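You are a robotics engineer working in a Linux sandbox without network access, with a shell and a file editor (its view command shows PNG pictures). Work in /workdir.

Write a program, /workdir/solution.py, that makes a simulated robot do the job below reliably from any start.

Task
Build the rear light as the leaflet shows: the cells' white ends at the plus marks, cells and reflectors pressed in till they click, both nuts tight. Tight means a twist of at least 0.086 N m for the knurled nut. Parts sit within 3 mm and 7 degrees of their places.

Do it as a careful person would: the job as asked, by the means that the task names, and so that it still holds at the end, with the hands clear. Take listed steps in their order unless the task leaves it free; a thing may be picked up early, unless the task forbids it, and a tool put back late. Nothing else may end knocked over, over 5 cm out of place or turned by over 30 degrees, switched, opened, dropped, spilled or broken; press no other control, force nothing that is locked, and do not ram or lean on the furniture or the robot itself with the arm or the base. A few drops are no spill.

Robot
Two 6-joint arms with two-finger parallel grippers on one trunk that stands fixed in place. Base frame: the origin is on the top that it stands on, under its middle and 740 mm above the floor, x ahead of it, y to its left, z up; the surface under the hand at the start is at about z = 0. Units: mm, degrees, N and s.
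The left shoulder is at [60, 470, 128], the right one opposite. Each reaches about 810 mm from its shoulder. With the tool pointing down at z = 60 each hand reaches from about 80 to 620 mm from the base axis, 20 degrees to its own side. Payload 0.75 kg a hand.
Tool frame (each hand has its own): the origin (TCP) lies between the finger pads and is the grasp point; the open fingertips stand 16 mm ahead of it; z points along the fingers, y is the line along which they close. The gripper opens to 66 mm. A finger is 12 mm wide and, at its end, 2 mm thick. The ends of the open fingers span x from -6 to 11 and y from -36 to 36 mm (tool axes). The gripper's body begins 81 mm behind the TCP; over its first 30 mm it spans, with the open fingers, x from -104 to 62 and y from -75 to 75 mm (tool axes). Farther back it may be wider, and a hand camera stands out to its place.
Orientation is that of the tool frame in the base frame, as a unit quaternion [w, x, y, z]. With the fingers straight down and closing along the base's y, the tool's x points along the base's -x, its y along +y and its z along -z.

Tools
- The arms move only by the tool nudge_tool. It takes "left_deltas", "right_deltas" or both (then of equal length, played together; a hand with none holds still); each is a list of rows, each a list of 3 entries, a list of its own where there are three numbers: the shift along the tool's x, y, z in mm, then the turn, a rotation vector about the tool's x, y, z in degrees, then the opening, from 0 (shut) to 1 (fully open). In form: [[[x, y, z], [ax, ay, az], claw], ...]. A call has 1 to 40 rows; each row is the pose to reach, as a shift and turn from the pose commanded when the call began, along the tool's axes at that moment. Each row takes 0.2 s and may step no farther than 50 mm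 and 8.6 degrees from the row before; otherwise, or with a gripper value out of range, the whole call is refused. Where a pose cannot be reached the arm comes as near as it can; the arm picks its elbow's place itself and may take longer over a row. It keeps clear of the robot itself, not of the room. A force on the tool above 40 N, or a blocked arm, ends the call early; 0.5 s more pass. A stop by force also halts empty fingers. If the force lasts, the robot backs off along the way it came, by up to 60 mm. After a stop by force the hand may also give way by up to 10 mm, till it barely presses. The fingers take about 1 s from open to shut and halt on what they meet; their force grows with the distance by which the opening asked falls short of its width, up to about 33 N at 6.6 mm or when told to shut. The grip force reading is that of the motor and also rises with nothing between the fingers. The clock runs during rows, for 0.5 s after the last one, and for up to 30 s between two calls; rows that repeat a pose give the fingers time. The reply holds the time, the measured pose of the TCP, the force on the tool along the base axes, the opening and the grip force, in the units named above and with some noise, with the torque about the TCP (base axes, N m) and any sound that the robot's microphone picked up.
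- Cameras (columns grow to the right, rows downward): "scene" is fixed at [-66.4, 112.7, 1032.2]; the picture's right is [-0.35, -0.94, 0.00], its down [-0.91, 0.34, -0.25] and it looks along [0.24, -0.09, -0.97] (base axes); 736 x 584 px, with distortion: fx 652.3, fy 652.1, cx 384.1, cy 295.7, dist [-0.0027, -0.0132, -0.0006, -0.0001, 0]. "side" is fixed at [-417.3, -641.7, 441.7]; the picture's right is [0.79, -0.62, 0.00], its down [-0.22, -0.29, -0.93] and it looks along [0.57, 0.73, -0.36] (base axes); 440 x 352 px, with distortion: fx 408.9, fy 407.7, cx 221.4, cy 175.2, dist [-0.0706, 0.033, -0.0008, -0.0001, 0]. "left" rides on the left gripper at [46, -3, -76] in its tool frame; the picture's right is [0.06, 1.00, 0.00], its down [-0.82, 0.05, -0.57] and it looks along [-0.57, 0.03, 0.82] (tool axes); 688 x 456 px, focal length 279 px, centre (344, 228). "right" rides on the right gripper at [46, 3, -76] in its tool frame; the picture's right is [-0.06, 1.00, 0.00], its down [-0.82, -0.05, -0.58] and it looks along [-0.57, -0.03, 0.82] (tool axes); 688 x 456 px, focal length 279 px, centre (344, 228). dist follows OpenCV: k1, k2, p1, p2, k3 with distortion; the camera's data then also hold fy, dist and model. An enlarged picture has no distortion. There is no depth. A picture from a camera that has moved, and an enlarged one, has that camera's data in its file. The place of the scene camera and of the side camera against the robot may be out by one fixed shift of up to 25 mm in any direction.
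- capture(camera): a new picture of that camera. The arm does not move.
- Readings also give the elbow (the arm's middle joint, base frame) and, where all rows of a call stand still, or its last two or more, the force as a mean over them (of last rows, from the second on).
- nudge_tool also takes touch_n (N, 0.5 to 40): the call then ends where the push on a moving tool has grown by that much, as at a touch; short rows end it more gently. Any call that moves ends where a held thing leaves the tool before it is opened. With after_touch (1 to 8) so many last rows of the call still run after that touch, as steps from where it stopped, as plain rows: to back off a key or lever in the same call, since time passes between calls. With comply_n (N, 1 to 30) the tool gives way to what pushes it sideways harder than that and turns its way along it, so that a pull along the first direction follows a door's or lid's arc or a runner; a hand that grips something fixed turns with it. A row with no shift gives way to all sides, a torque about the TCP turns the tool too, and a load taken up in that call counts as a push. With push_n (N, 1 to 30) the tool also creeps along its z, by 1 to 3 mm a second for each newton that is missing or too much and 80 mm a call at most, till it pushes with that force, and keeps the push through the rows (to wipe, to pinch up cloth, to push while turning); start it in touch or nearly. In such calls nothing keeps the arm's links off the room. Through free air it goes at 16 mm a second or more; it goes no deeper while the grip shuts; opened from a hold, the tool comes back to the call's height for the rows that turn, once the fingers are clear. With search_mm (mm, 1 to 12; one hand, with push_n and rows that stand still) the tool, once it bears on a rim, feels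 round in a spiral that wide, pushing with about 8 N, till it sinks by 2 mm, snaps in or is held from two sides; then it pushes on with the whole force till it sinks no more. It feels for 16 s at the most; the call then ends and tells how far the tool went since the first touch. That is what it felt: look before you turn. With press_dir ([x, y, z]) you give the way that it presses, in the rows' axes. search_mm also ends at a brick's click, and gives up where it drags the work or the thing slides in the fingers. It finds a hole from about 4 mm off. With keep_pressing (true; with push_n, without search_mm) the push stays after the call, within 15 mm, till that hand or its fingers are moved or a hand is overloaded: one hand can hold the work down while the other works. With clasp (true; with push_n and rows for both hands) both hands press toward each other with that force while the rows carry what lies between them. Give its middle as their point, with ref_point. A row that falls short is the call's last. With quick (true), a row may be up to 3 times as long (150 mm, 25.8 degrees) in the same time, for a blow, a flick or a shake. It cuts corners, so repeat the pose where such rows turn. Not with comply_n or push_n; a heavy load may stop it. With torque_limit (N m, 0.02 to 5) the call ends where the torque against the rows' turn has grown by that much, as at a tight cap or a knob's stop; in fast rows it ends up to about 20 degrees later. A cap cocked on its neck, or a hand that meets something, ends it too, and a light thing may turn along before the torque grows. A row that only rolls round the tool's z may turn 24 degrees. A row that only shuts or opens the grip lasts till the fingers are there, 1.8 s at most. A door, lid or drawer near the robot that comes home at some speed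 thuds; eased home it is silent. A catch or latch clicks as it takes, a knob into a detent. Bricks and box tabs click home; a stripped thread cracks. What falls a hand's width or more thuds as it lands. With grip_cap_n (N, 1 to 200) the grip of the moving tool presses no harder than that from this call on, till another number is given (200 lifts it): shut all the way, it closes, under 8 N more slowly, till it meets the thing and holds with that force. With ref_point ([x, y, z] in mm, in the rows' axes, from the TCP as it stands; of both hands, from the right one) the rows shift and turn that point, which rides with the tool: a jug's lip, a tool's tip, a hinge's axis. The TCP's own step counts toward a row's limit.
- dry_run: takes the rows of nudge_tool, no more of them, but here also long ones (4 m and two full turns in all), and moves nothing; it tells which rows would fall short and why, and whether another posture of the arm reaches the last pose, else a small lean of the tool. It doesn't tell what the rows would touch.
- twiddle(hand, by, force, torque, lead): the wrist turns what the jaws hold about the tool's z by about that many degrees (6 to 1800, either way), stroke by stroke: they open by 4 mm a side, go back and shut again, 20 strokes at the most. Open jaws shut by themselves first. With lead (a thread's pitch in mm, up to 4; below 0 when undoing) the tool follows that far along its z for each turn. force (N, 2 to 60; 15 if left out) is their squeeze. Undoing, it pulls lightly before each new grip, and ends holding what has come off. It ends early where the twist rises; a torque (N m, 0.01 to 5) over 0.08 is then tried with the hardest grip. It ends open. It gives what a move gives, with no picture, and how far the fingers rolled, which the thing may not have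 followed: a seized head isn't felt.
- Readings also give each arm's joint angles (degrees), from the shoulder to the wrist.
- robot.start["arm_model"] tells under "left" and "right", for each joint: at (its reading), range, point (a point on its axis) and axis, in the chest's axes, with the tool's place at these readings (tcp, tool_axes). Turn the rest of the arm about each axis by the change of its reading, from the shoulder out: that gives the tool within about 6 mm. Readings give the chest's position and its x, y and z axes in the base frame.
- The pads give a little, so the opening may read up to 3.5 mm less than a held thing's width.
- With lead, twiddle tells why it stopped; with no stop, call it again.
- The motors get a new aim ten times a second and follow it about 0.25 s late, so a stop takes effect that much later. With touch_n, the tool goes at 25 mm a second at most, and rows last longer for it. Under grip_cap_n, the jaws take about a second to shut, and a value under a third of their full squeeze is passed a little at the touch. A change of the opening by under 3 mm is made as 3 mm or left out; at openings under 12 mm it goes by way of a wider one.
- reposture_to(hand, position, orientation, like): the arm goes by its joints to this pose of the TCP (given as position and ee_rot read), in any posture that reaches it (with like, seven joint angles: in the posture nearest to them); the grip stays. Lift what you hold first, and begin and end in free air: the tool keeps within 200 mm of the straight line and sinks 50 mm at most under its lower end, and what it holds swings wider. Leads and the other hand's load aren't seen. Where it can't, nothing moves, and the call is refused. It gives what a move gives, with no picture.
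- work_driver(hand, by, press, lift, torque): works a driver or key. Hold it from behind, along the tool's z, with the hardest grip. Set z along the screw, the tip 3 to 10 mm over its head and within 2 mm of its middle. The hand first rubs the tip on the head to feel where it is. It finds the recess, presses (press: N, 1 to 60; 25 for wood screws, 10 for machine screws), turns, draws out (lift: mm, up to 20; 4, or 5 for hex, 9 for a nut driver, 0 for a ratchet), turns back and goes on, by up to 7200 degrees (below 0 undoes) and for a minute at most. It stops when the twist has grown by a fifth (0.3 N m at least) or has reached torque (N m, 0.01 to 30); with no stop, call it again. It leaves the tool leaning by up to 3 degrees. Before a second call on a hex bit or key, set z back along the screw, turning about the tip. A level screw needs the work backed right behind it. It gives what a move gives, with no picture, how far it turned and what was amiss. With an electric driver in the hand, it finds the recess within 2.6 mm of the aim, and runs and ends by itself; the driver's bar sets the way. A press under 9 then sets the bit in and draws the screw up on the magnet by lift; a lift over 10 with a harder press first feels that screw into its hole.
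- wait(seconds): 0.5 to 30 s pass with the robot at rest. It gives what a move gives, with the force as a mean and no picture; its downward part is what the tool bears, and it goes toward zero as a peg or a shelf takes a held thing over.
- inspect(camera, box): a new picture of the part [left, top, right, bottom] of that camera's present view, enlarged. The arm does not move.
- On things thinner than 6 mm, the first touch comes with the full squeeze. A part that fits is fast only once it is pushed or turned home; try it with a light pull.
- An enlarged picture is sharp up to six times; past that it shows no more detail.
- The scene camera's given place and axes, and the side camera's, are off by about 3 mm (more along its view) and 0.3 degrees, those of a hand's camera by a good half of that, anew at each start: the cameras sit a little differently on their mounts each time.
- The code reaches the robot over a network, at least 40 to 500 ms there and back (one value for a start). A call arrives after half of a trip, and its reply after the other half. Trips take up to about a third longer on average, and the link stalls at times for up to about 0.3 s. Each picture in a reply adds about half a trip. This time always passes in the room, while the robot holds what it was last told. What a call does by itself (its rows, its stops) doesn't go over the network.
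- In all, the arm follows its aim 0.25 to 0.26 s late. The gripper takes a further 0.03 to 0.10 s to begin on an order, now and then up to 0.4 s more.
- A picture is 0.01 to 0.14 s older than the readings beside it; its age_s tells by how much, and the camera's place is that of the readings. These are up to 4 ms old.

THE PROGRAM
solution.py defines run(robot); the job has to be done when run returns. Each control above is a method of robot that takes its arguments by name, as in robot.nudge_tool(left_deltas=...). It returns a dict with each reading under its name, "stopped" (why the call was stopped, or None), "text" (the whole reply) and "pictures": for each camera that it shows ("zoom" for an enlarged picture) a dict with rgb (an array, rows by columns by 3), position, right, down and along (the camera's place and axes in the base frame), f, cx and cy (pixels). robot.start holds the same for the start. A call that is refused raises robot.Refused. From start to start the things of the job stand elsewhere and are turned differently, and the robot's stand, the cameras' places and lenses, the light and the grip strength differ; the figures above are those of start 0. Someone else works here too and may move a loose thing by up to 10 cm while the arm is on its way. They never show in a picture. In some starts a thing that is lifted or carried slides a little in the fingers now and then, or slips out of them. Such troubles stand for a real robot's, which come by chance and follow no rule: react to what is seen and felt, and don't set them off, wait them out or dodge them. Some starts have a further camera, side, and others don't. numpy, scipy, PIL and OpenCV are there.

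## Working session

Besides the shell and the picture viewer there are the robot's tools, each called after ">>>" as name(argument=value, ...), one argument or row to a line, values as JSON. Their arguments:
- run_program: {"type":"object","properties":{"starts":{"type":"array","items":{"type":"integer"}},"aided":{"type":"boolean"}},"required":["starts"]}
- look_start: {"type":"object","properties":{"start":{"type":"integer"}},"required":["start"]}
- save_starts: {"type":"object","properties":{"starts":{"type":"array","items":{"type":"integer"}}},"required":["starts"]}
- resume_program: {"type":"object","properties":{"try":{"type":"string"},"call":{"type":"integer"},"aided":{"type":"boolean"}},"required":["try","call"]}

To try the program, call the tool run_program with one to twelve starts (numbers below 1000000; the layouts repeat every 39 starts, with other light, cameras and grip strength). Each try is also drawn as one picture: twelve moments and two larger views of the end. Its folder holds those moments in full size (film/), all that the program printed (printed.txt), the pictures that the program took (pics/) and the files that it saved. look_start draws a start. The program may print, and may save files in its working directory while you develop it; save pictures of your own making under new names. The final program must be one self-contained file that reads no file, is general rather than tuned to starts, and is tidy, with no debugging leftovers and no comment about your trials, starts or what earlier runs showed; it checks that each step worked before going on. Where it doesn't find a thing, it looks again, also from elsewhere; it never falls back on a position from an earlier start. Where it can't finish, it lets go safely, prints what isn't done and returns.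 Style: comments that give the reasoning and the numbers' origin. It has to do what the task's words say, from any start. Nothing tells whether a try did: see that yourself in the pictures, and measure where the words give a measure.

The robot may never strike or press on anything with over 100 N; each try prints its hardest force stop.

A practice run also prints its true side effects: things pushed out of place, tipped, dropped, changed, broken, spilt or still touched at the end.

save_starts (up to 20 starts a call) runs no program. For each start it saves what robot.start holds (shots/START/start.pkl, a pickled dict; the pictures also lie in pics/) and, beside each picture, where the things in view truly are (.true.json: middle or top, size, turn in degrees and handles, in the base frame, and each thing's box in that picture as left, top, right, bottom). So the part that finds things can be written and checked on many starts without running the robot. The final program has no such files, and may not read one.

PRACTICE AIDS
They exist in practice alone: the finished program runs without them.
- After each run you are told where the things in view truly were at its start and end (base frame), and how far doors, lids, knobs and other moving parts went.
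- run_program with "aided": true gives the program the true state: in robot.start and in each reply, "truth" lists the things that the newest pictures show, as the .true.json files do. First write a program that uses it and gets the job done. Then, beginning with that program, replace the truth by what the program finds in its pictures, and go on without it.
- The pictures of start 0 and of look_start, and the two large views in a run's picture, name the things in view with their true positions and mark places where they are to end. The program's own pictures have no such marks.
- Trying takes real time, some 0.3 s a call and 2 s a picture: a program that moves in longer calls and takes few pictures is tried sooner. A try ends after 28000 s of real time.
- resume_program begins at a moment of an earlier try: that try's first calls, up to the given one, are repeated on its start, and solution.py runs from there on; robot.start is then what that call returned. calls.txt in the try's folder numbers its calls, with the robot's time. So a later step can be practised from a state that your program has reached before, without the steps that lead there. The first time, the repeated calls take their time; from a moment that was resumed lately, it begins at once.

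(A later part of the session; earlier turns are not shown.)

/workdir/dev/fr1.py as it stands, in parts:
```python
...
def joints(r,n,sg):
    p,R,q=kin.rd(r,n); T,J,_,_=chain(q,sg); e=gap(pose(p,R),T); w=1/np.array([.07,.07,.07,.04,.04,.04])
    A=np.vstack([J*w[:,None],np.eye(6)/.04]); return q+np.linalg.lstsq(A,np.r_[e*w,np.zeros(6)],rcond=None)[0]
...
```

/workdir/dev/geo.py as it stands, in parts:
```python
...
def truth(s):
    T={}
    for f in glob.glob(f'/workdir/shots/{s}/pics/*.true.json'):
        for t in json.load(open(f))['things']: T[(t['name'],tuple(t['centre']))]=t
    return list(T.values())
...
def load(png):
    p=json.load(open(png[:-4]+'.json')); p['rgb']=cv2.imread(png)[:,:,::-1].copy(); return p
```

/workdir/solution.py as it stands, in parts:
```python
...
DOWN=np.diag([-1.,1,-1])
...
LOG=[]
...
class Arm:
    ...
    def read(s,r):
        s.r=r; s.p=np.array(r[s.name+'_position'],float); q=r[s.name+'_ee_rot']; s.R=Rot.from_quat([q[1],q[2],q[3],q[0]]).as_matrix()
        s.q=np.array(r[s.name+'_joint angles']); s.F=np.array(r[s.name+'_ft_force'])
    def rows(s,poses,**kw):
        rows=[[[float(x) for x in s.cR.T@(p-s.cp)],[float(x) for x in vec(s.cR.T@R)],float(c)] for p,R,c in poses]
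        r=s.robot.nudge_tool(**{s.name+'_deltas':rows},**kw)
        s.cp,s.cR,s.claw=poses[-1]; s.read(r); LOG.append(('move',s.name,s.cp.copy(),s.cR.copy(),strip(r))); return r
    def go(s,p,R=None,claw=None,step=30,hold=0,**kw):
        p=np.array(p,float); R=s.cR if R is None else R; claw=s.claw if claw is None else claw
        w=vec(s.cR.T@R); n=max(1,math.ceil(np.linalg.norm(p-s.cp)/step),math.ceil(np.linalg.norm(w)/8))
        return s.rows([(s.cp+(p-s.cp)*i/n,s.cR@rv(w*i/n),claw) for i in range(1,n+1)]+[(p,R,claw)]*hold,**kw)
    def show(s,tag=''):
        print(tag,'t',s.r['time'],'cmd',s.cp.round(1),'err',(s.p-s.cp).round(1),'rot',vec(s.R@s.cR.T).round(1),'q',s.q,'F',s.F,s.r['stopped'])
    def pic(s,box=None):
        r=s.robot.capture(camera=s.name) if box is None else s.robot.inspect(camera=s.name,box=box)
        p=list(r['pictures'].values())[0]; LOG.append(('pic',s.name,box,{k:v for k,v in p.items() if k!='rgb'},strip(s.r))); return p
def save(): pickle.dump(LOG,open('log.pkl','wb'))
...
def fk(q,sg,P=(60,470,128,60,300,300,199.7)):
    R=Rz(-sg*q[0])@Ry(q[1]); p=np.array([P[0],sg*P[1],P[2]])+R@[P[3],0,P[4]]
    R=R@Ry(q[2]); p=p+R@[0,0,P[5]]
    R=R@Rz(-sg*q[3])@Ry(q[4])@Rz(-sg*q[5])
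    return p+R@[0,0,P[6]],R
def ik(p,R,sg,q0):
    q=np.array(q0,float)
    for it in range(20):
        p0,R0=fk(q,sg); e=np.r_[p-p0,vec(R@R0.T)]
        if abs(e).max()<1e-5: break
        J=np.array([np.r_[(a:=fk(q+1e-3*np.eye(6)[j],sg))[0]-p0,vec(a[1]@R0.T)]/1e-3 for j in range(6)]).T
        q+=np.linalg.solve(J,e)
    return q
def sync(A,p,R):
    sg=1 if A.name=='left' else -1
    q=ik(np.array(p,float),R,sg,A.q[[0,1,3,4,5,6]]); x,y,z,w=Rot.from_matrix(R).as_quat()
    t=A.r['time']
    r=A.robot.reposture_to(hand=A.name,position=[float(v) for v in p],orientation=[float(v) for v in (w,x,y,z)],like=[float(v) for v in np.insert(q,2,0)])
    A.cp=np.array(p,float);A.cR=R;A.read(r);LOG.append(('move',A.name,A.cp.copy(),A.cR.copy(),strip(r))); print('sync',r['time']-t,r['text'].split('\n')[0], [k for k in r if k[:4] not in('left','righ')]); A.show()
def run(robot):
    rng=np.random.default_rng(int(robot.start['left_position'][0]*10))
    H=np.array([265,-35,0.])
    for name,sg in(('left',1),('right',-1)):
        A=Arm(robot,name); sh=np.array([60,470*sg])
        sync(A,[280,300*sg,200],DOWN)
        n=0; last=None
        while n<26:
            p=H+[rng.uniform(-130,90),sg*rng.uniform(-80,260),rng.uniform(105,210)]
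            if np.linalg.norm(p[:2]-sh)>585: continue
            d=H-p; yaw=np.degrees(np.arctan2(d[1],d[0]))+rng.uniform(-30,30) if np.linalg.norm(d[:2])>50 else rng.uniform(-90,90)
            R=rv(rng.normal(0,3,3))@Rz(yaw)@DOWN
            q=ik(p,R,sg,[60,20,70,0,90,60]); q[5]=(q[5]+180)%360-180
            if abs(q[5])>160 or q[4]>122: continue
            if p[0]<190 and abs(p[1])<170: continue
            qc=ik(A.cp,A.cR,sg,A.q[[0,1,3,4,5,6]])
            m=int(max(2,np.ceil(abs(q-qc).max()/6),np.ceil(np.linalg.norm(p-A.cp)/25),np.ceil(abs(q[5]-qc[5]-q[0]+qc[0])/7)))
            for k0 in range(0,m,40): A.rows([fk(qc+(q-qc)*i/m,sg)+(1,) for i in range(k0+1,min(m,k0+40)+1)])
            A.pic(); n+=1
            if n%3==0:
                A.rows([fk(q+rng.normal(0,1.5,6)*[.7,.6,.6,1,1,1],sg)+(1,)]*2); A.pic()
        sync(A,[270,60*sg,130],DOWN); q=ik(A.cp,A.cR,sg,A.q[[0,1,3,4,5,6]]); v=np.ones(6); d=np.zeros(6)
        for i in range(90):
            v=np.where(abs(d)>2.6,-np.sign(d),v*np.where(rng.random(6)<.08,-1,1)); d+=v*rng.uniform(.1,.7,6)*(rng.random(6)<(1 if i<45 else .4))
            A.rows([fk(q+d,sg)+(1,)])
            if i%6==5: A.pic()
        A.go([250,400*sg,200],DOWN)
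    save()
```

View /workdir/dev/a.png

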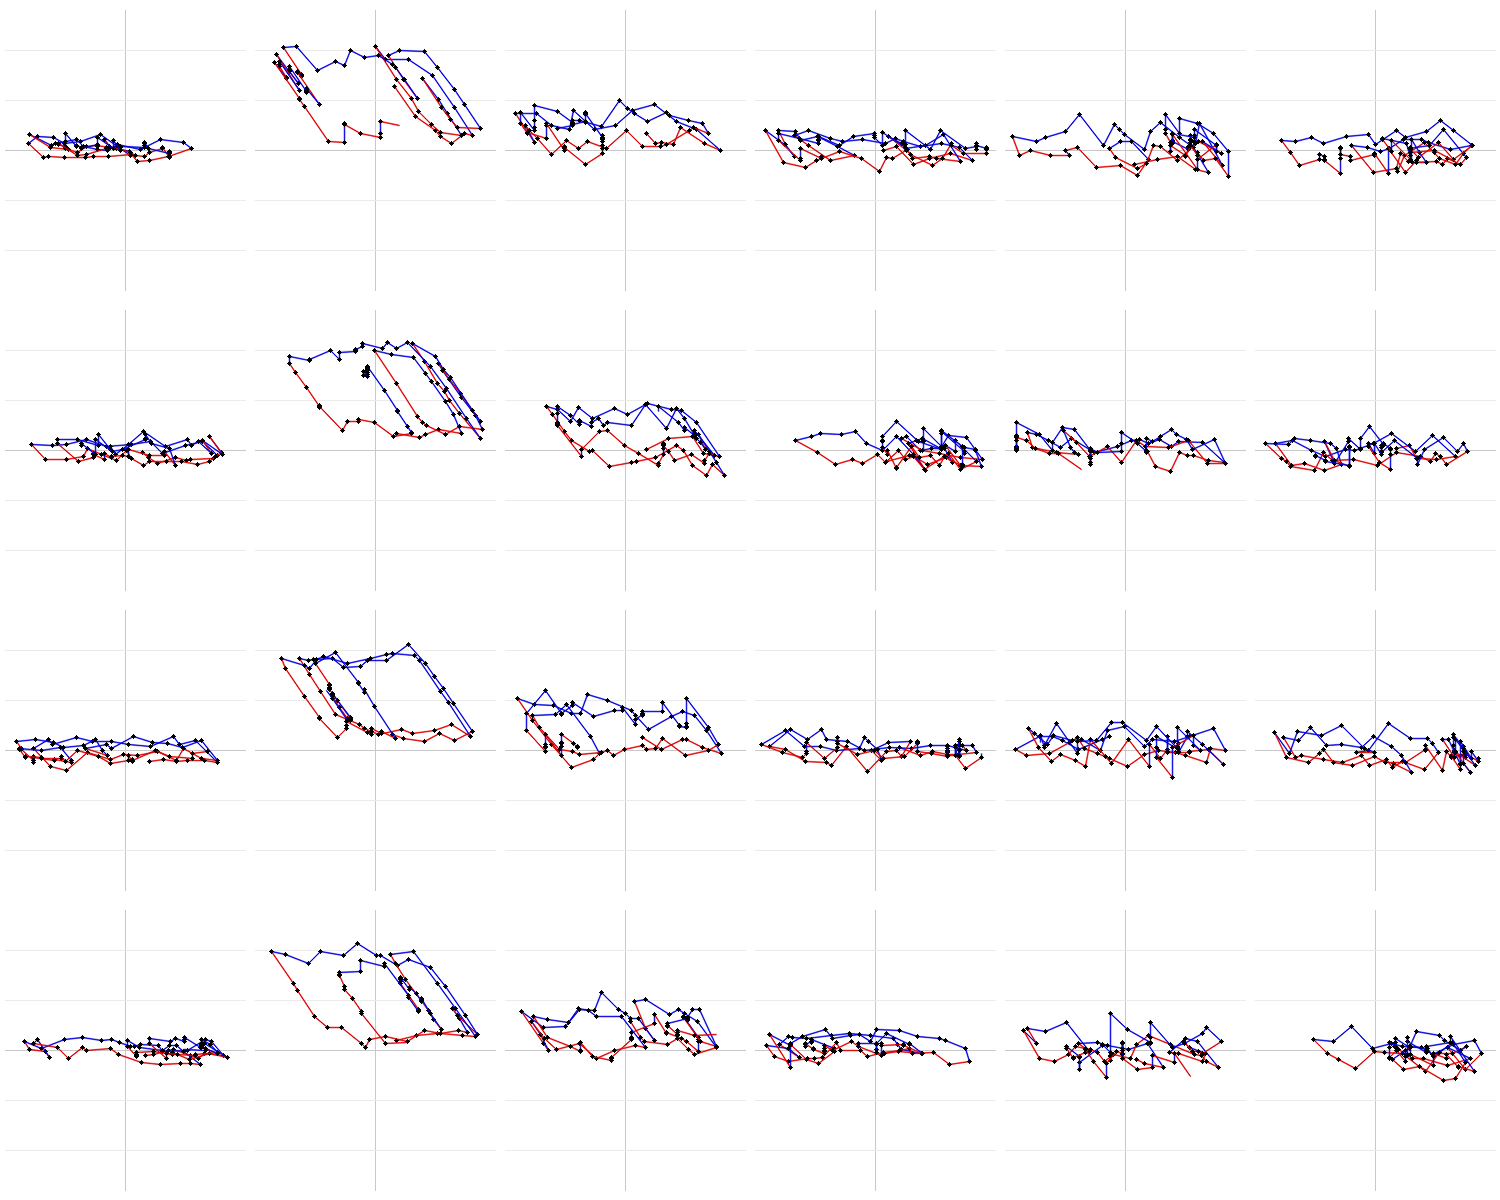

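```bash
cd /workdir && python3 - <<'EOF'
s=open('solution.py').read()
head=s[:s.index('def run(robot):')]
open('dev/head0.py','w').write(head)
body='''
def run(robot):
    A=Arm(robot,'left'); sg=1
    sync(A,[300,110,130],DOWN); q=ik(A.cp,A.cR,sg,A.q[[0,1,3,4,5,6]])
    def mark(t): LOG.append(('mark',t))
    for j,st,pre in ((5,.08,3),(4,.05,3),(3,.05,3),(0,.03,2),(1,.03,3),(2,.04,3)):
        q[j]+=pre; A.rows([fk(q,sg)+(0,)]*3)
        for hold in (1,3):
            mark(f'j{j} hold{hold}')
            for i in range(14):
                q[j]+=st; A.rows([fk(q,sg)+(0,)]*hold); A.pic([300,200,304,203]) if 0 else None
        mark('-')
        q[j]-=pre; A.rows([fk(q,sg)+(0,)]*3)
    A.go([380,100,100],DOWN); A.go([380,100,50],DOWN,hold=2)
    mark('down')
    for i in range(50):
        r=A.go(A.cp-[0,0,1.0 if i<36 else 2]); A.show()
        if r['stopped'] or A.F[2]>32: break
    mark('up')
    for i in range(25): r=A.go(A.cp+[0,0,2.0]); A.show()
    mark('-')
    A.go([380,100,45],DOWN,hold=2)
    r=A.go(A.cp-[0,0,30],touch_n=3); print(r['text']); A.show()
    r=A.go(A.cp,hold=8,push_n=15); print(r['text']); A.show()
    r=robot.wait(seconds=1); print(r['text'])
    r=A.go(A.cp+[0,0,50]); A.show()
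    save()
'''
open('solution.py','w').write(head+body)
EOF
python3 -c "
import sys; sys.path.insert(0,'dev'); import geo
for t in geo.truth(12): print(t['name'],t['centre'])
print()
for t in geo.truth(29): print(t['name'],t['centre'])"
```

```text
diode board [259.0, -195.0, 7.0]
mirror cup [177.0, 207.0, 5.0]
light cover [194.0, -330.0, 11.0]
battery cell [387.0, 94.0, 7.0]
prism reflector [331.0, -208.0, 5.0]
knurled nut [374.0, -59.0, 6.0]
battery cell [438.0, -74.0, 7.0]
prism reflector [380.0, -294.0, 5.0]
knurled nut [414.0, -199.0, 6.0]

diode board [122.0, 79.0, 7.0]
mirror cup [337.0, 59.0, 5.0]
light cover [363.0, -202.0, 11.0]
battery cell [246.0, 292.0, 7.0]
prism reflector [294.0, -357.0, 5.0]
knurled nut [143.0, -61.0, 6.0]
battery cell [392.0, 97.0, 7.0]
prism reflector [223.0, -461.0, 5.0]
knurled nut [266.0, -272.0, 6.0]
carrier clip box [660.0, 450.0, 55.0]
lens wipe box [660.0, 325.0, 38.0]
```

```bash
cd /workdir && sed -i 's/\[380,100,/[245,135,/g' solution.py && grep -n "245,135" solution.py
```

```text
70:    A.go([245,135,100],DOWN); A.go([245,135,50],DOWN,hold=2)
78:    A.go([245,135,45],DOWN,hold=2)
```

>>> run_program(
  starts=[12],
)

```text
start 12: the program ran to its end; ended at 238 s after 254 calls; force stops 0; side effects: none; picture: runs/008_start12/film.png
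truly, at the start (base frame, mm): diode board middle [259.0, -195.0, 7.0], turned 114.0 degrees; mirror cup middle [177.0, 207.0, 5.0], turned -32.0 degrees; light cover middle [194.0, -330.0, 11.0], turned 122.0 degrees; battery cell middle [387.0, 94.0, 7.0], turned -94.0 degrees; prism reflector middle [331.0, -208.0, 5.0], turned -60.0 degrees; knurled nut middle [374.0, -59.0, 6.0], turned -133.0 degrees; battery cell middle [438.0, -74.0, 7.0], turned -52.0 degrees; prism reflector middle [380.0, -294.0, 5.0], turned -160.0 degrees; knurled nut middle [414.0, -199.0, 6.0], turned -86.0 degrees
truly, at the end (base frame, mm): diode board middle [259.0, -195.0, 7.0], turned 114.0 degrees; mirror cup middle [177.0, 207.0, 5.0], turned -32.0 degrees; light cover middle [194.0, -330.0, 11.0], turned 122.0 degrees; battery cell middle [387.0, 94.0, 7.0], turned -94.0 degrees; prism reflector middle [331.0, -208.0, 5.0], turned -60.0 degrees; knurled nut middle [374.0, -59.0, 6.0], turned -133.0 degrees; battery cell middle [438.0, -74.0, 7.0], turned -52.0 degrees; prism reflector middle [380.0, -294.0, 5.0], turned -160.0 degrees; knurled nut middle [414.0, -199.0, 6.0], turned -86.0 degrees; rear light leaflet middle [621.0, -88.0, 133.0], turned -84.0 degrees
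turn about the tool's z of: [230.0, -110.0]
chest position: [-0.2, -0.0, 127.9]
chest axes: [[1.0, 0.0, 0.0], [0.0, 1.0, 0.0], [0.0, 0.0, 1.0]]
stopped in row 1 (left hand): the force on the tool changed by as much as was asked; the commanded pose now lies on the row's line, as far along as the tool got
 t 232.7 cmd [245. 135.  15.] err [-2.   4.  21.4] rot [1.1 1.  0.1] q [ 60.9  14.7   0.  109.1   0.4  57.7  60.7] F [-2.4  4.2 -4.1] stopped in row 1 (left hand): the force on the tool changed by as much as was asked; the commanded pose now lies on the row's line, as far along as the tool got
time: 235.1
left_position: [245.2, 135.3, 15.5]
left_ee_rot: [-0.003, -0.001, 1.0, -0.001]
left_ft_force: [-3.5, 5.2, 17.1]
left_mean force: [-0.82, 2.21, 11.99]
left_torque: [-0.06, -0.03, 0.01]
left_opening: 0.0
left_gripper_force: 25.9
left_joint angles: [60.9, 16.9, 0.0, 110.5, 0.4, 52.6, 60.7]
left_elbow: [130.0, 343.9, 398.1]
right_position: [294.2, -415.8, 326.9]
right_ee_rot: [-0.005, 0.0, 1.0, -0.003]
right_ft_force: [0.1, 0.7, 0.0]
right_mean force: [0.2, -0.03, -0.19]
right_torque: [-0.03, 0.01, -0.01]
right_opening: 66.1
right_gripper_force: 0.0
right_joint angles: [13.2, -19.0, 0.0, 90.4, -0.2, 109.3, 13.1]
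right_elbow: [19.9, -479.0, 431.0]
left joints allow a turn about the tool's z of: [230.0, -110.0]
chest position: [-0.2, -0.0, 127.9]
chest axes: [[1.0, 0.0, 0.0001], [0.0, 1.0, 0.0001], [-0.0001, -0.0001, 1.0]]
 t 235.1 cmd [245. 135.  15.] err [0.2 0.3 0.5] rot [-0.1  0.3  0.1] q [ 60.9  16.9   0.  110.5   0.4  52.6  60.7] F [-3.5  5.2 17.1] None
time: 236.7
left_position: [245.2, 135.3, 15.5]
left_ee_rot: [-0.003, -0.001, 1.0, -0.002]
left_ft_force: [-2.6, 6.1, 16.8]
left_mean force: [-2.58, 5.42, 16.48]
left_torque: [0.05, 0.01, 0.01]
left_opening: 0.0
left_gripper_force: 25.8
left_joint angles: [60.9, 16.9, 0.0, 110.5, 0.4, 52.6, 60.7]
left_elbow: [130.0, 343.9, 398.1]
right_position: [294.2, -415.7, 326.9]
right_ee_rot: [-0.005, 0.0, 1.0, -0.003]
right_ft_force: [-0.2, 0.4, 0.3]
right_mean force: [-0.31, -0.08, -0.1]
right_torque: [-0.01, -0.01, -0.03]
right_opening: 66.1
right_gripper_force: 0.1
right_joint angles: [13.2, -19.0, 0.0, 90.4, -0.2, 109.3, 13.1]
right_elbow: [19.9, -479.0, 431.0]
chest position: [-0.2, -0.0, 127.9]
chest axes: [[1.0, 0.0, 0.0001], [0.0, 1.0, 0.0001], [-0.0001, -0.0001, 1.0]]
 t 237.6 cmd [245. 135.  65.] err [ -2.7   5.4 -15.8] rot [1.5 1.1 0.1] q [ 60.9  13.5   0.  108.1   0.4  60.3  60.7] F [ 0.2 -0.1 -6.5] None
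```

```bash
cd /workdir/dev && cut -c1-170 ../runs/008_start12/printed.txt | head -90; cat > st2.py <<'EOF'
from fr1 import *
L=pickle.load(open('../runs/008_start12/log.pkl','rb')); m=None; rows={}
for e in L:
    if e[0]=='mark': m=e[1]; continue
    if m and m[0]=='j':
        q=joints(e[4],'left',1); c=kin.ik(e[2],e[3],1,q); rows.setdefault(m,[]).append((q,c))
for m,v in rows.items():
    j=int(m[1]); Q=np.array([a for a,b in v]); C=np.array([b for a,b in v]); print(m,(Q-C)[:,j],'others',np.ptp(Q,axis=0))
EOF
python3 st2.py
```

```text
sync 1.9 time: 1.9 ['stopped', 'text', 'time', 'chest position', 'chest axes', 'pictures']
 t 1.9 cmd [300. 110. 130.] err [-3.   4.1 -6.5] rot [ 1.3  0.8 -0.3] q [56.3 16.5  0.  88.1  0.  76.9 56. ] F [-5.8  8.1 -1.6] None
 t 180.8 cmd [245. 135.  49.] err [-0.1  1.  -0.8] rot [0.  0.6 0.1] q [ 60.7  13.4   0.  108.3   0.7  58.5  60.4] F [ 1.1 -2.   4.8] None
 t 181.6 cmd [245. 135.  48.] err [ 0.1  0.9 -0.5] rot [0.  0.6 0.1] q [ 60.7  13.6   0.  108.3   0.7  58.4  60.4] F [ 0.3 -1.2  4.7] None
 t 182.3 cmd [245. 135.  47.] err [-0.2  0.6 -0.1] rot [0.  0.6 0.1] q [ 60.7  13.6   0.  108.4   0.7  58.3  60.4] F [ 0.8 -2.5  4.9] None
 t 183.1 cmd [245. 135.  46.] err [ 0.1  0.6 -0.3] rot [0.  0.6 0.1] q [ 60.7  13.8   0.  108.4   0.7  58.1  60.4] F [ 0.2 -2.1  5.5] None
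 t 183.8 cmd [245. 135.  45.] err [-0.2  1.6 -1.4] rot [0.1 0.7 0.1] q [ 60.8  13.9   0.  108.6   0.7  57.9  60.4] F [-0.3  0.9  3.5] None
 t 184.6 cmd [245. 135.  44.] err [-0.1  1.4 -0.9] rot [0.  0.6 0.1] q [ 60.8  13.9   0.  108.7   0.7  57.7  60.4] F [ 0.3 -0.6  3.9] None
 t 185.5 cmd [245. 135.  43.] err [-0.2  1.2 -0.4] rot [0.  0.6 0.1] q [ 60.8  14.    0.  108.8   0.7  57.6  60.4] F [ 0.5 -1.9  4.6] None
 t 186.2 cmd [245. 135.  42.] err [ 0.3  1.4 -0.2] rot [0.1 0.5 0.1] q [ 60.8  14.1   0.  108.8   0.5  57.4  60.6] F [ 0.1 -0.6  4.6] None
 t 187.0 cmd [245. 135.  41.] err [ 0.2  1.1 -0.1] rot [0.1 0.5 0.1] q [ 60.8  14.2   0.  108.8   0.5  57.3  60.6] F [ 0.7 -1.9  4.2] None
 t 187.8 cmd [245. 135.  40.] err [ 0.3  0.9 -0.2] rot [0.  0.5 0.1] q [ 60.8  14.4   0.  108.9   0.5  57.   60.6] F [ 0.9 -1.6  4.7] None
 t 188.5 cmd [245. 135.  39.] err [ 0.5  0.9 -0.2] rot [0.1 0.5 0.1] q [ 60.8  14.5   0.  108.9   0.5  57.   60.6] F [ 1.1 -1.4  4.2] None
 t 189.3 cmd [245. 135.  38.] err [0.7 0.6 0.1] rot [0.  0.5 0.1] q [ 60.8  14.6   0.  108.9   0.5  56.8  60.6] F [ 0.5 -1.1  3.5] None
 t 190.1 cmd [245. 135.  37.] err [ 0.8  0.2 -0.6] rot [0.  0.3 0.1] q [ 60.8  14.8   0.  109.    0.5  56.5  60.6] F [ 1.1 -0.9  5.6] None
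 t 190.8 cmd [245. 135.  36.] err [ 0.3  0.6 -0.2] rot [0.1 0.5 0.1] q [ 60.8  14.8   0.  109.1   0.5  56.4  60.6] F [ 0.9 -1.6  4.1] None
 t 191.6 cmd [245. 135.  35.] err [ 0.4  0.6 -0.1] rot [0.1 0.5 0.1] q [ 60.8  14.9   0.  109.1   0.5  56.3  60.6] F [ 0.7 -0.5  3.4] None
 t 192.3 cmd [245. 135.  34.] err [ 0.4  0.6 -0.1] rot [0.1 0.5 0.1] q [ 60.8  15.    0.  109.2   0.5  56.1  60.6] F [ 1.5 -1.6  4. ] None
 t 193.1 cmd [245. 135.  33.] err [ 0.2  0.9 -0.1] rot [0.1 0.5 0.1] q [ 60.8  15.1   0.  109.3   0.5  55.9  60.6] F [ 1.3 -1.5  4.4] None
 t 193.9 cmd [245. 135.  32.] err [ 0.4  0.9 -0.2] rot [0.1 0.5 0.1] q [ 60.8  15.2   0.  109.3   0.5  55.8  60.6] F [ 1.7 -0.6  4.1] None
 t 194.6 cmd [245. 135.  31.] err [ 0.7  0.6 -0.9] rot [0.1 0.5 0.1] q [ 60.8  15.4   0.  109.4   0.5  55.5  60.6] F [ 1.  -1.8  4.4] None
 t 195.4 cmd [245. 135.  30.] err [ 0.5  0.5 -0.7] rot [0.1 0.5 0.1] q [ 60.8  15.5   0.  109.4   0.5  55.4  60.6] F [ 1.1 -1.7  3.8] None
 t 196.2 cmd [245. 135.  29.] err [ 0.2  1.2 -0.6] rot [0.1 0.5 0.1] q [ 60.8  15.5   0.  109.7   0.5  55.2  60.6] F [ 1.7 -1.3  4.4] None
 t 196.9 cmd [245. 135.  28.] err [ 0.2  1.2 -0.7] rot [0.1 0.5 0.2] q [ 60.8  15.7   0.  109.7   0.5  55.   60.6] F [ 0.2 -0.7  3.8] None
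 t 197.7 cmd [245. 135.  27.] err [ 0.1  0.9 -0.1] rot [0.1 0.3 0.2] q [ 60.8  15.7   0.  109.7   0.5  54.8  60.6] F [ 1.  -2.1  3.6] None
 t 198.4 cmd [245. 135.  26.] err [ 0.3  0.7 -0.1] rot [0.1 0.3 0.2] q [ 60.8  15.9   0.  109.8   0.5  54.7  60.6] F [ 1.  -1.6  4.3] None
 t 199.2 cmd [245. 135.  25.] err [ 0.2  0.8 -0.1] rot [0.1 0.3 0.2] q [ 60.8  16.    0.  109.8   0.5  54.5  60.6] F [ 1.7 -1.1  3.8] None
 t 200.0 cmd [245. 135.  24.] err [ 0.5  0.5 -0.5] rot [0.1 0.3 0.2] q [ 60.8  16.2   0.  109.9   0.5  54.3  60.6] F [ 1.4 -1.7  4.5] None
 t 200.7 cmd [245. 135.  23.] err [ 0.5  0.3 -0.3] rot [0.1 0.5 0.2] q [ 60.8  16.3   0.  109.9   0.5  54.2  60.6] F [ 1.4 -1.6  4.1] None
 t 201.5 cmd [245. 135.  22.] err [ 0.3  0.5 -0.1] rot [0.1 0.3 0.2] q [ 60.8  16.3   0.  109.9   0.5  54.1  60.6] F [ 1.3 -2.   5.2] None
 t 202.2 cmd [245. 135.  21.] err [ 0.   0.9 -0.3] rot [0.1 0.3 0.2] q [ 60.8  16.4   0.  110.2   0.5  53.8  60.6] F [ 1.9 -1.5  4.3] None
 t 203.0 cmd [245. 135.  20.] err [ 0.   1.  -0.6] rot [0.1 0.3 0.2] q [ 60.8  16.5   0.  110.2   0.5  53.5  60.6] F [ 0.8 -1.6  4.6] None
 t 203.8 cmd [245. 135.  19.] err [ 0.2  1.  -0.4] rot [0.1 0.3 0.1] q [ 60.8  16.6   0.  110.2   0.5  53.5  60.6] F [1.1 0.  3.7] None
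 t 204.5 cmd [245. 135.  18.] err [ 0.2  0.9 -0.1] rot [0.1 0.3 0.1] q [ 60.8  16.7   0.  110.3   0.5  53.3  60.6] F [ 1.1 -1.1  5. ] None
 t 205.3 cmd [245. 135.  17.] err [ 0.   0.6 -0.4] rot [0.1 0.3 0.1] q [ 60.8  16.9   0.  110.3   0.5  53.1  60.6] F [ 1.2 -2.2  3.6] None
 t 206.1 cmd [245. 135.  16.] err [ 0.3  0.6 -0.3] rot [0.1 0.3 0.1] q [ 60.8  17.    0.  110.3   0.5  53.   60.6] F [ 0.9 -1.1  6.2] None
 t 206.8 cmd [245. 135.  15.] err [0.3 0.6 0.7] rot [0.1 0.3 0.1] q [ 60.8  17.    0.  110.3   0.5  52.9  60.6] F [0.6 0.6 7.9] None
 t 207.6 cmd [245. 135.  14.] err [0.3 0.6 1.7] rot [0.1 0.3 0.1] q [ 60.8  17.    0.  110.3   0.5  52.9  60.6] F [ 0.8  0.  10.1] None
 t 208.3 cmd [245. 135.  12.] err [0.3 0.6 3.7] rot [0.1 0.3 0.1] q [ 60.8  17.    0.  110.3   0.5  52.9  60.6] F [-0.8  1.4 18.3] None
 t 209.1 cmd [245. 135.  10.] err [0.3 0.6 5.6] rot [0.  0.3 0.1] q [ 60.8  17.    0.  110.4   0.5  52.8  60.6] F [-1.2  2.8 20.7] None
 t 209.9 cmd [245. 135.   8.] err [0.2 0.7 7.6] rot [-0.1  0.3  0.1] q [ 60.8  16.9   0.  110.5   0.5  52.7  60.6] F [-2.8  4.6 24. ] None
 t 210.6 cmd [245. 135.   6.] err [0.2 0.7 9.6] rot [-0.2  0.3  0.1] q [ 60.8  16.9   0.  110.5   0.5  52.6  60.6] F [-3.8  6.  28.5] None
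 t 211.4 cmd [245. 135.   4.] err [ 0.2  0.7 11.6] rot [-0.2  0.3  0.1] q [ 60.8  16.9   0.  110.6   0.5  52.5  60.7] F [-5.7  9.7 35. ] None
 t 212.2 cmd [245. 135.   6.] err [0.2 0.7 9.6] rot [-0.2  0.2  0.2] q [ 60.8  16.8   0.  110.6   0.5  52.4  60.7] F [-4.8  8.8 30.5] None
 t 212.9 cmd [245. 135.   8.] err [0.2 0.7 7.6] rot [-0.3  0.2  0.2] q [ 60.8  16.8   0.  110.7   0.5  52.4  60.7] F [-3.5  8.1 26.1] None
 t 213.7 cmd [245. 135.  10.] err [0.2 0.7 5.6] rot [-0.3  0.2  0.2] q [ 60.8  16.8   0.  110.7   0.5  52.4  60.7] F [-4.2  7.2 17.9] None
 t 214.4 cmd [245. 135.  12.] err [0.2 0.7 3.6] rot [-0.3  0.2  0.2] q [ 60.8  16.8   0.  110.6   0.5  52.4  60.7] F [-4.1  6.6 13.4] None
 t 215.2 cmd [245. 135.  14.] err [0.2 0.7 1.6] rot [-0.2  0.2  0.2] q [ 60.8  16.8   0.  110.6   0.5  52.4  60.7] F [-3.4  6.8 10.2] None
 t 215.9 cmd [245. 135.  16.] err [ 0.2  0.7 -0.4] rot [-0.2  0.3  0.2] q [ 60.8  16.9   0.  110.6   0.5  52.5  60.7] F [-1.7  5.4  2.9] None
 t 216.7 cmd [245. 135.  18.] err [-0.4  1.6 -2.1] rot [0.1 0.5 0.2] q [ 60.8  16.9   0.  110.6   0.5  52.9  60.7] F [-1.5  4.3  1. ] None
 t 217.5 cmd [245. 135.  20.] err [-0.9  2.7 -4.3] rot [0.5 0.6 0.2] q [ 60.8  16.9   0.  110.6   0.5  53.3  60.7] F [-0.8  3.3 -0.8] None
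 t 218.2 cmd [245. 135.  22.] err [-1.5  3.9 -6.3] rot [0.8 0.8 0.2] q [ 60.8  16.9   0.  110.6   0.5  53.7  60.7] F [ 0.3  1.2 -3.1] None
 t 219.0 cmd [245. 135.  24.] err [-2.2  4.6 -7.8] rot [1.  0.9 0.2] q [ 60.8  16.9   0.  110.5   0.5  54.   60.7] F [-2.   3.4 -2.7] None
 t 219.8 cmd [245. 135.  26.] err [ -2.2   5.2 -10. ] rot [1.1 1.1 0.2] q [ 60.8  16.9   0.  110.5   0.5  54.3  60.7] F [-1.4  1.2 -4.7] None
 t 220.5 cmd [245. 135.  28.] err [ -3.    6.  -11.6] rot [1.5 1.1 0.2] q [ 60.8  16.9   0.  110.4   0.5  54.6  60.7] F [-0.4  0.6 -6.4] None
 t 221.3 cmd [245. 135.  30.] err [ -2.8   5.9 -11.5] rot [1.5 1.1 0.2] q [ 60.8  16.7   0.  110.3   0.5  55.   60.7] F [ 0.2  0.1 -6.4] None
 t 222.0 cmd [245. 135.  32.] err [ -2.9   6.1 -11.5] rot [1.6 1.4 0.1] q [ 60.8  16.4   0.  110.2   0.5  55.4  60.7] F [ 0.5 -0.4 -7.3] None
 t 222.8 cmd [245. 135.  34.] err [ -2.9   6.1 -11.8] rot [1.6 1.4 0.1] q [ 60.8  16.3   0.  110.    0.5  55.7  60.7] F [-0.4 -0.1 -6.8] None
 t 223.6 cmd [245. 135.  36.] err [ -2.6   5.5 -11.9] rot [1.6 1.4 0.1] q [ 60.8  16.1   0.  109.8   0.5  56.1  60.7] F [ 0.  0. -8.] None
 t 224.3 cmd [245. 135.  38.] err [ -2.5   5.  -12.2] rot [1.6 1.1 0.1] q [ 60.8  16.    0.  109.6   0.5  56.4  60.7] F [ 0.8  0.5 -7. ] None
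 t 225.1 cmd [245. 135.  40.] err [ -2.4   5.2 -12.3] rot [1.5 1.1 0.1] q [ 60.8  15.7   0.  109.6   0.4  56.6  60.7] F [-0.1 -0.9 -5.7] None
 t 225.8 cmd [245. 135.  42.] err [ -2.8   5.8 -12.6] rot [1.6 1.3 0.1] q [ 60.8  15.5   0.  109.6   0.4  57.   60.7] F [ 0.5  0.1 -7.6] None
 t 226.6 cmd [245. 135.  44.] err [ -2.6   5.6 -13.1] rot [1.6 1.3 0.1] q [ 60.8  15.4   0.  109.3   0.4  57.4  60.7] F [ 1.3 -0.4 -8.2] None
 t 227.4 cmd [245. 135.  46.] err [ -3.    5.9 -11.9] rot [1.6 1.3 0.1] q [ 60.8  15.    0.  109.3   0.4  57.8  60.7] F [ 0.6  0.  -8.1] None
 t 228.1 cmd [245. 135.  48.] err [ -2.6   5.6 -12.1] rot [1.5 1.3 0.1] q [ 60.9  14.8   0.  109.    0.4  58.1  60.7] F [ 0.9 -0.5 -7.4] None
 t 228.9 cmd [245. 135.  50.] err [ -2.5   5.7 -12.1] rot [1.5 1.3 0.1] q [ 60.8  14.6   0.  109.    0.4  58.4  60.7] F [ 0.4 -0.2 -7.4] None
 t 229.7 cmd [245. 135.  52.] err [ -2.6   5.  -12.2] rot [1.6 1.1 0.1] q [ 60.9  14.5   0.  108.7   0.4  58.8  60.7] F [ 0.1  0.2 -7.2] None
 t 230.4 cmd [245. 135.  54.] err [ -2.5   5.5 -12.6] rot [1.6 1.3 0.1] q [ 60.9  14.3   0.  108.6   0.4  59.1  60.7] F [-0.1  0.  -8. ] None
time: 232.7
left_position: [243.0, 139.0, 36.4]
left_ee_rot: [-0.009, -0.001, 1.0, 0.01]
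left_ft_force: [-2.4, 4.2, -4.1]
left_torque: [-0.25, -0.09, -0.02]
left_opening: 0.0
left_gripper_force: 25.6
left_joint angles: [60.9, 14.7, 0.0, 109.1, 0.4, 57.7, 60.7]
left_elbow: [125.2, 352.8, 402.9]
right_position: [294.2, -415.7, 326.9]
right_ee_rot: [-0.005, 0.0, 1.0, -0.003]
right_ft_force: [-0.3, 0.9, -0.8]
right_torque: [0.04, 0.01, 0.0]
right_opening: 66.1
right_gripper_force: 0.0
right_joint angles: [13.2, -19.0, 0.0, 90.4, -0.2, 109.3, 13.1]
right_elbow: [19.9, -479.0, 431.0]
left joints allow a turn about the tool's z of: [230.0, -110.0]
chest position: [-0.2, -0.0, 127.9]
chest axes: [[1.0, 0.0, 0.0], [0.0, 1.0, 0.0], [0.0, 0.0, 1.0]]
stopped in row 1 (left hand): the force on the tool changed by as much as was asked; the commanded pose now lies on the row's line, as far along as the tool got
 t 232.7 cmd [245. 135.  15.] err [-2.   4.  21.4] rot [1.1 1.  0.1] q [ 60.9  14.7   0.  109.1   0.4  57.7  60.7] F [-2.4  4.2 -4.1] stopped in row 1 (left hand): the fo
j5 hold1 [-0.23 -0.31 -0.35 -0.32 -0.4  -0.48 -0.35 -0.43 -0.51 -0.38 -0.46 -0.54 -0.46 -0.54] others [0.03 0.08 0.15 0.02 0.1  0.74]
j5 hold3 [-0.42 -0.51 -0.59 -0.46 -0.53 -0.62 -0.44 -0.52 -0.54 -0.41 -0.49 -0.57 -0.07 -0.15] others [0.05 0.07 0.09 0.31 0.25 1.32]
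j4 hold1 [-0.28 -0.32 -0.08 -0.13 -0.18 -0.19 -0.23 -0.24 -0.27 -0.32  0.07  0.02 -0.04 -0.1 ] others [0.05 0.07 0.11 0.26 0.85 0.23]
j4 hold3 [-0.15  0.06  0.01 -0.04 -0.09 -0.14 -0.16 -0.21 -0.26 -0.34 -0.4   0.16  0.1   0.05] others [0.04 0.08 0.12 0.12 0.87 0.09]
j3 hold1 [-0.24 -0.26 -0.31  0.07  0.06  0.02 -0.03 -0.08 -0.13 -0.18 -0.23 -0.28 -0.16  0.16] others [0.04 0.06 0.11 1.04 0.41 0.1 ]
j3 hold3 [ 0.11  0.06  0.01 -0.05 -0.09 -0.12 -0.17 -0.22 -0.27 -0.31 -0.36  0.13  0.08  0.03] others [0.03 0.09 0.09 0.57 0.17 0.19]
j0 hold1 [-0.23 -0.26 -0.28 -0.3  -0.26 -0.28 -0.31 -0.3  -0.25 -0.28 -0.31 -0.35 -0.37 -0.32] others [0.3  0.05 0.12 0.06 0.04 0.23]
j0 hold3 [-0.3  -0.26 -0.27 -0.29 -0.31 -0.31 -0.34 -0.36 -0.27 -0.3  -0.33 -0.36 -0.31 -0.34] others [0.35 0.04 0.09 0.04 0.06 0.15]
j1 hold1 [0.4  0.38 0.45 0.43 0.41 0.39 0.37 0.32 0.3  0.3  0.27 0.79 0.73 0.71] others [0.04 0.72 0.15 0.08 0.52 0.05]
j1 hold3 [0.7  0.67 0.65 0.61 0.59 0.58 0.56 0.54 0.51 0.51 0.49 0.47 0.46 0.45] others [0.02 0.15 0.05 0.22 0.16 0.03]
j2 hold1 [-0.5  -0.54 -0.54 -0.59 -0.41 -0.43 -0.44 -0.47 -0.47 -0.32 -0.34 -0.12 -0.13 -0.15] others [0.07 0.2  0.87 0.04 0.53 0.05]
j2 hold3 [-0.07 -0.07 -0.07  0.01 -0.01 -0.03 -0.1  -0.16 -0.12 -0.14 -0.17 -0.12 -0.15 -0.17] others [0.05 0.3  0.42 0.03 0.28 0.06]
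```

```bash
cd /workdir && cat dev/head0.py > solution.py && cat >> solution.py <<'EOF'
def run(robot):
    A=Arm(robot,'left'); sg=1
    sync(A,[300,10,140],DOWN); q=ik(A.cp,A.cR,sg,A.q[[0,1,3,4,5,6]])
    def mark(t): LOG.append(('mark',t))
    s=np.array([1,1,1,1,-1,1.]); big=np.array([1.5,3,2.5,2.5,3,3]); small=np.array([.8,2.2,1.5,1.2,1.5,1.5])
    for name,amp,prof in (('big fast',big,[1,1,0]),('big smooth',big,[1,1,.6,.3,.1,0]),('small fast',small,[1,1,0]),('small ramp',small,[1,1,.8,.6,.4,.2,0]),('dither',big*.7,[1,-.85,.7,-.6,.5,-.4,.33,-.26,.2,-.15,.1,-.05,0])):
        mark(name)
        for i in range(20):
            c=q+s*.04*i
            A.rows([fk(c-s*amp*p,sg)+(0,) for p in prof])
    mark('-')
    save()
EOF
cat > dev/st3.py <<'EOF'
from fr1 import *
import sys
for run in sys.argv[1:]:
  L=pickle.load(open(f'../runs/{run}/log.pkl','rb')); m=None; rows={}
  for e in L:
    if e[0]=='mark': m=e[1]; continue
    if m and m!='-':
        q=joints(e[4],'left',1); c=kin.ik(e[2],e[3],1,q); rows.setdefault(m,[]).append((q,c,np.array(e[4]['left_position'])-e[2]))
  for m,v in rows.items():
    E=np.array([a-b for a,b,_ in v]); P=np.array([p for _,_,p in v]); print(m,'mean',E.mean(0),'sd',E.std(0),'succ',np.diff(E,axis=0).std(0),'pos',P.std(0),np.diff(P,axis=0).std(0))
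    if run==sys.argv[1]:
      for j in (0,2,4): print('    ',j,E[:,j])
EOF
```

```text
(no output)
```

>>> run_program(
  starts=[12,29],
)

```text
start 12: the program crashed; ended at 26 s after 22 calls; force stops 0; side effects: none; picture: runs/009_start12/film.png
truly, at the start (base frame, mm): diode board middle [259.0, -195.0, 7.0], turned 114.0 degrees; mirror cup middle [177.0, 207.0, 5.0], turned -32.0 degrees; light cover middle [194.0, -330.0, 11.0], turned 122.0 degrees; battery cell middle [387.0, 94.0, 7.0], turned -94.0 degrees; prism reflector middle [331.0, -208.0, 5.0], turned -60.0 degrees; knurled nut middle [374.0, -59.0, 6.0], turned -133.0 degrees; battery cell middle [438.0, -74.0, 7.0], turned -52.0 degrees; prism reflector middle [380.0, -294.0, 5.0], turned -160.0 degrees; knurled nut middle [414.0, -199.0, 6.0], turned -86.0 degrees
truly, at the end (base frame, mm): diode board middle [259.0, -195.0, 7.0], turned 114.0 degrees; mirror cup middle [177.0, 207.0, 5.0], turned -32.0 degrees; light cover middle [194.0, -330.0, 11.0], turned 122.0 degrees; battery cell middle [387.0, 94.0, 7.0], turned -94.0 degrees; prism reflector middle [331.0, -208.0, 5.0], turned -60.0 degrees; knurled nut middle [374.0, -59.0, 6.0], turned -133.0 degrees; battery cell middle [438.0, -74.0, 7.0], turned -52.0 degrees; prism reflector middle [380.0, -294.0, 5.0], turned -160.0 degrees; knurled nut middle [414.0, -199.0, 6.0], turned -86.0 degrees; rear light leaflet middle [621.0, -88.0, 133.0], turned -84.0 degrees
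sync 2.0 time: 2.0 ['stopped', 'text', 'time', 'chest position', 'chest axes', 'pictures']
 t 2.0 cmd [300.  10. 140.] err [-3.   3.5 -8. ] rot [ 1.4  0.7 -0.3] q [62.6 34.8  0.  56.9  0.  89.9 62.1] F [-7.4 13.2 -3. ] None
Traceback (most recent call last):
  File "solution.py", line 66, in run
    A.rows([fk(c-s*amp*p,sg)+(0,) for p in prof])
    ~~~~~~^^^^^^^^^^^^^^^^^^^^^^^^^^^^^^^^^^^^^^^
  File "solution.py", line 17, in rows
    r=s.robot.nudge_tool(**{s.name+'_deltas':rows},**kw)
Refused: row 1 steps farther than a row can; nothing moved

start 29: the program crashed; ended at 35 s after 22 calls; force stops 0; side effects: none; picture: runs/009_start29/film.png
truly, at the start (base frame, mm): diode board middle [122.0, 79.0, 7.0], turned 151.0 degrees; mirror cup middle [337.0, 59.0, 5.0], turned 173.0 degrees; light cover middle [363.0, -202.0, 11.0], turned -93.0 degrees; battery cell middle [246.0, 292.0, 7.0], turned 83.0 degrees; prism reflector middle [294.0, -357.0, 5.0], turned 29.0 degrees; knurled nut middle [143.0, -61.0, 6.0], turned -79.0 degrees; battery cell middle [392.0, 97.0, 7.0], turned -96.0 degrees; prism reflector middle [223.0, -461.0, 5.0], turned 92.0 degrees; knurled nut middle [266.0, -272.0, 6.0], turned 37.0 degrees; carrier clip box middle [660.0, 450.0, 55.0], turned -88.0 degrees; lens wipe box middle [660.0, 325.0, 38.0], turned -94.0 degrees
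truly, at the end (base frame, mm): diode board middle [122.0, 79.0, 7.0], turned 151.0 degrees; mirror cup middle [337.0, 59.0, 5.0], turned 173.0 degrees; light cover middle [363.0, -202.0, 11.0], turned -93.0 degrees; battery cell middle [246.0, 292.0, 7.0], turned 83.0 degrees; prism reflector middle [294.0, -357.0, 5.0], turned 29.0 degrees; knurled nut middle [143.0, -61.0, 6.0], turned -79.0 degrees; battery cell middle [392.0, 97.0, 7.0], turned -96.0 degrees; prism reflector middle [223.0, -461.0, 5.0], turned 92.0 degrees; knurled nut middle [266.0, -272.0, 6.0], turned 37.0 degrees; rear light leaflet middle [546.0, 41.0, 133.0], turned -85.0 degrees
sync 2.2 time: 2.2 ['stopped', 'text', 'time', 'chest position', 'chest axes', 'pictures']
 t 2.2 cmd [300.  10. 140.] err [-2.9  2.7 -7.9] rot [ 1.1  0.7 -0.3] q [62.6 34.8  0.  56.9  0.1 89.7 62.1] F [-7.7 14.  -1.3] None
Traceback (most recent call last):
  File "solution.py", line 66, in run
    A.rows([fk(c-s*amp*p,sg)+(0,) for p in prof])
    ~~~~~~^^^^^^^^^^^^^^^^^^^^^^^^^^^^^^^^^^^^^^^
  File "solution.py", line 17, in rows
    r=s.robot.nudge_tool(**{s.name+'_deltas':rows},**kw)
Refused: row 1 steps farther than a row can; nothing moved
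```

```bash
cd /workdir/dev && python3 st3.py 009_start12 009_start29
```

```text
Traceback (most recent call last):
  File "/workdir/dev/st3.py", line 4, in <module>
    L=pickle.load(open(f'../runs/{run}/log.pkl','rb')); m=None; rows={}
                  ~~~~^^^^^^^^^^^^^^^^^^^^^^^^^^^^^^^
FileNotFoundError: [Errno 2] No such file or directory: '../runs/009_start12/log.pkl'
```

```bash
cd /workdir && cat dev/head0.py > solution.py && cat >> solution.py <<'EOF'
def run(robot):
    A=Arm(robot,'left'); sg=1
    sync(A,[300,10,140],DOWN); q=ik(A.cp,A.cR,sg,A.q[[0,1,3,4,5,6]])
    def mark(t): LOG.append(('mark',t))
    s=np.array([1,1,1,1,-1,1.]); big=np.array([1.5,3,2.5,2.5,3,3]); small=np.array([.8,2.2,1.5,1.2,1.5,1.5])
    for name,amp,prof in (('big fast',big,[.5,1,1,.3,0]),('big smooth',big,[.5,1,1,.6,.3,.1,0]),('small fast',small,[1,1,0]),('small ramp',small,[1,1,.8,.6,.4,.2,0]),('dither',np.array([.6,1.2,.9,1,1,1]),[1,-.85,.7,-.6,.5,-.4,.33,-.26,.2,-.15,.1,-.05,0])):
        mark(name)
        for i in range(20):
            c=q+s*.04*i
            A.rows([fk(c-s*amp*p,sg)+(0,) for p in prof])
        mark('-'); A.rows([fk(q,sg)+(0,)])
    save()
EOF
```

```text
(no output)
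```

>>> run_program(
  starts=[12,29],
)

```text
start 12: the program ran to its end; ended at 203 s after 106 calls; force stops 0; side effects: none; picture: runs/010_start12/film.png
truly, at the start (base frame, mm): diode board middle [259.0, -195.0, 7.0], turned 114.0 degrees; mirror cup middle [177.0, 207.0, 5.0], turned -32.0 degrees; light cover middle [194.0, -330.0, 11.0], turned 122.0 degrees; battery cell middle [387.0, 94.0, 7.0], turned -94.0 degrees; prism reflector middle [331.0, -208.0, 5.0], turned -60.0 degrees; knurled nut middle [374.0, -59.0, 6.0], turned -133.0 degrees; battery cell middle [438.0, -74.0, 7.0], turned -52.0 degrees; prism reflector middle [380.0, -294.0, 5.0], turned -160.0 degrees; knurled nut middle [414.0, -199.0, 6.0], turned -86.0 degrees
truly, at the end (base frame, mm): diode board middle [259.0, -195.0, 7.0], turned 114.0 degrees; mirror cup middle [177.0, 207.0, 5.0], turned -32.0 degrees; light cover middle [194.0, -330.0, 11.0], turned 122.0 degrees; battery cell middle [387.0, 94.0, 7.0], turned -94.0 degrees; prism reflector middle [331.0, -208.0, 5.0], turned -60.0 degrees; knurled nut middle [374.0, -59.0, 6.0], turned -133.0 degrees; battery cell middle [438.0, -74.0, 7.0], turned -52.0 degrees; prism reflector middle [380.0, -294.0, 5.0], turned -160.0 degrees; knurled nut middle [414.0, -199.0, 6.0], turned -86.0 degrees; rear light leaflet middle [621.0, -88.0, 133.0], turned -84.0 degrees
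sync 2.0 time: 2.0 ['stopped', 'text', 'time', 'chest position', 'chest axes', 'pictures']
 t 2.0 cmd [300.  10. 140.] err [-3.   3.5 -8. ] rot [ 1.4  0.7 -0.3] q [62.6 34.8  0.  56.9  0.  89.9 62.1] F [-7.4 13.2 -3. ] None

start 29: the program ran to its end; ended at 247 s after 106 calls; force stops 0; side effects: none; picture: runs/010_start29/film.png
truly, at the start (base frame, mm): diode board middle [122.0, 79.0, 7.0], turned 151.0 degrees; mirror cup middle [337.0, 59.0, 5.0], turned 173.0 degrees; light cover middle [363.0, -202.0, 11.0], turned -93.0 degrees; battery cell middle [246.0, 292.0, 7.0], turned 83.0 degrees; prism reflector middle [294.0, -357.0, 5.0], turned 29.0 degrees; knurled nut middle [143.0, -61.0, 6.0], turned -79.0 degrees; battery cell middle [392.0, 97.0, 7.0], turned -96.0 degrees; prism reflector middle [223.0, -461.0, 5.0], turned 92.0 degrees; knurled nut middle [266.0, -272.0, 6.0], turned 37.0 degrees; carrier clip box middle [660.0, 450.0, 55.0], turned -88.0 degrees; lens wipe box middle [660.0, 325.0, 38.0], turned -94.0 degrees
truly, at the end (base frame, mm): diode board middle [122.0, 79.0, 7.0], turned 151.0 degrees; mirror cup middle [337.0, 59.0, 5.0], turned 173.0 degrees; light cover middle [363.0, -202.0, 11.0], turned -93.0 degrees; battery cell middle [246.0, 292.0, 7.0], turned 83.0 degrees; prism reflector middle [294.0, -357.0, 5.0], turned 29.0 degrees; knurled nut middle [143.0, -61.0, 6.0], turned -79.0 degrees; battery cell middle [392.0, 97.0, 7.0], turned -96.0 degrees; prism reflector middle [223.0, -461.0, 5.0], turned 92.0 degrees; knurled nut middle [266.0, -272.0, 6.0], turned 37.0 degrees; rear light leaflet middle [546.0, 41.0, 133.0], turned -85.0 degrees
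sync 2.2 time: 2.2 ['stopped', 'text', 'time', 'chest position', 'chest axes', 'pictures']
 t 2.2 cmd [300.  10. 140.] err [-2.9  2.7 -7.9] rot [ 1.1  0.7 -0.3] q [62.6 34.8  0.  56.9  0.1 89.7 62.1] F [-7.7 14.  -1.3] None
```

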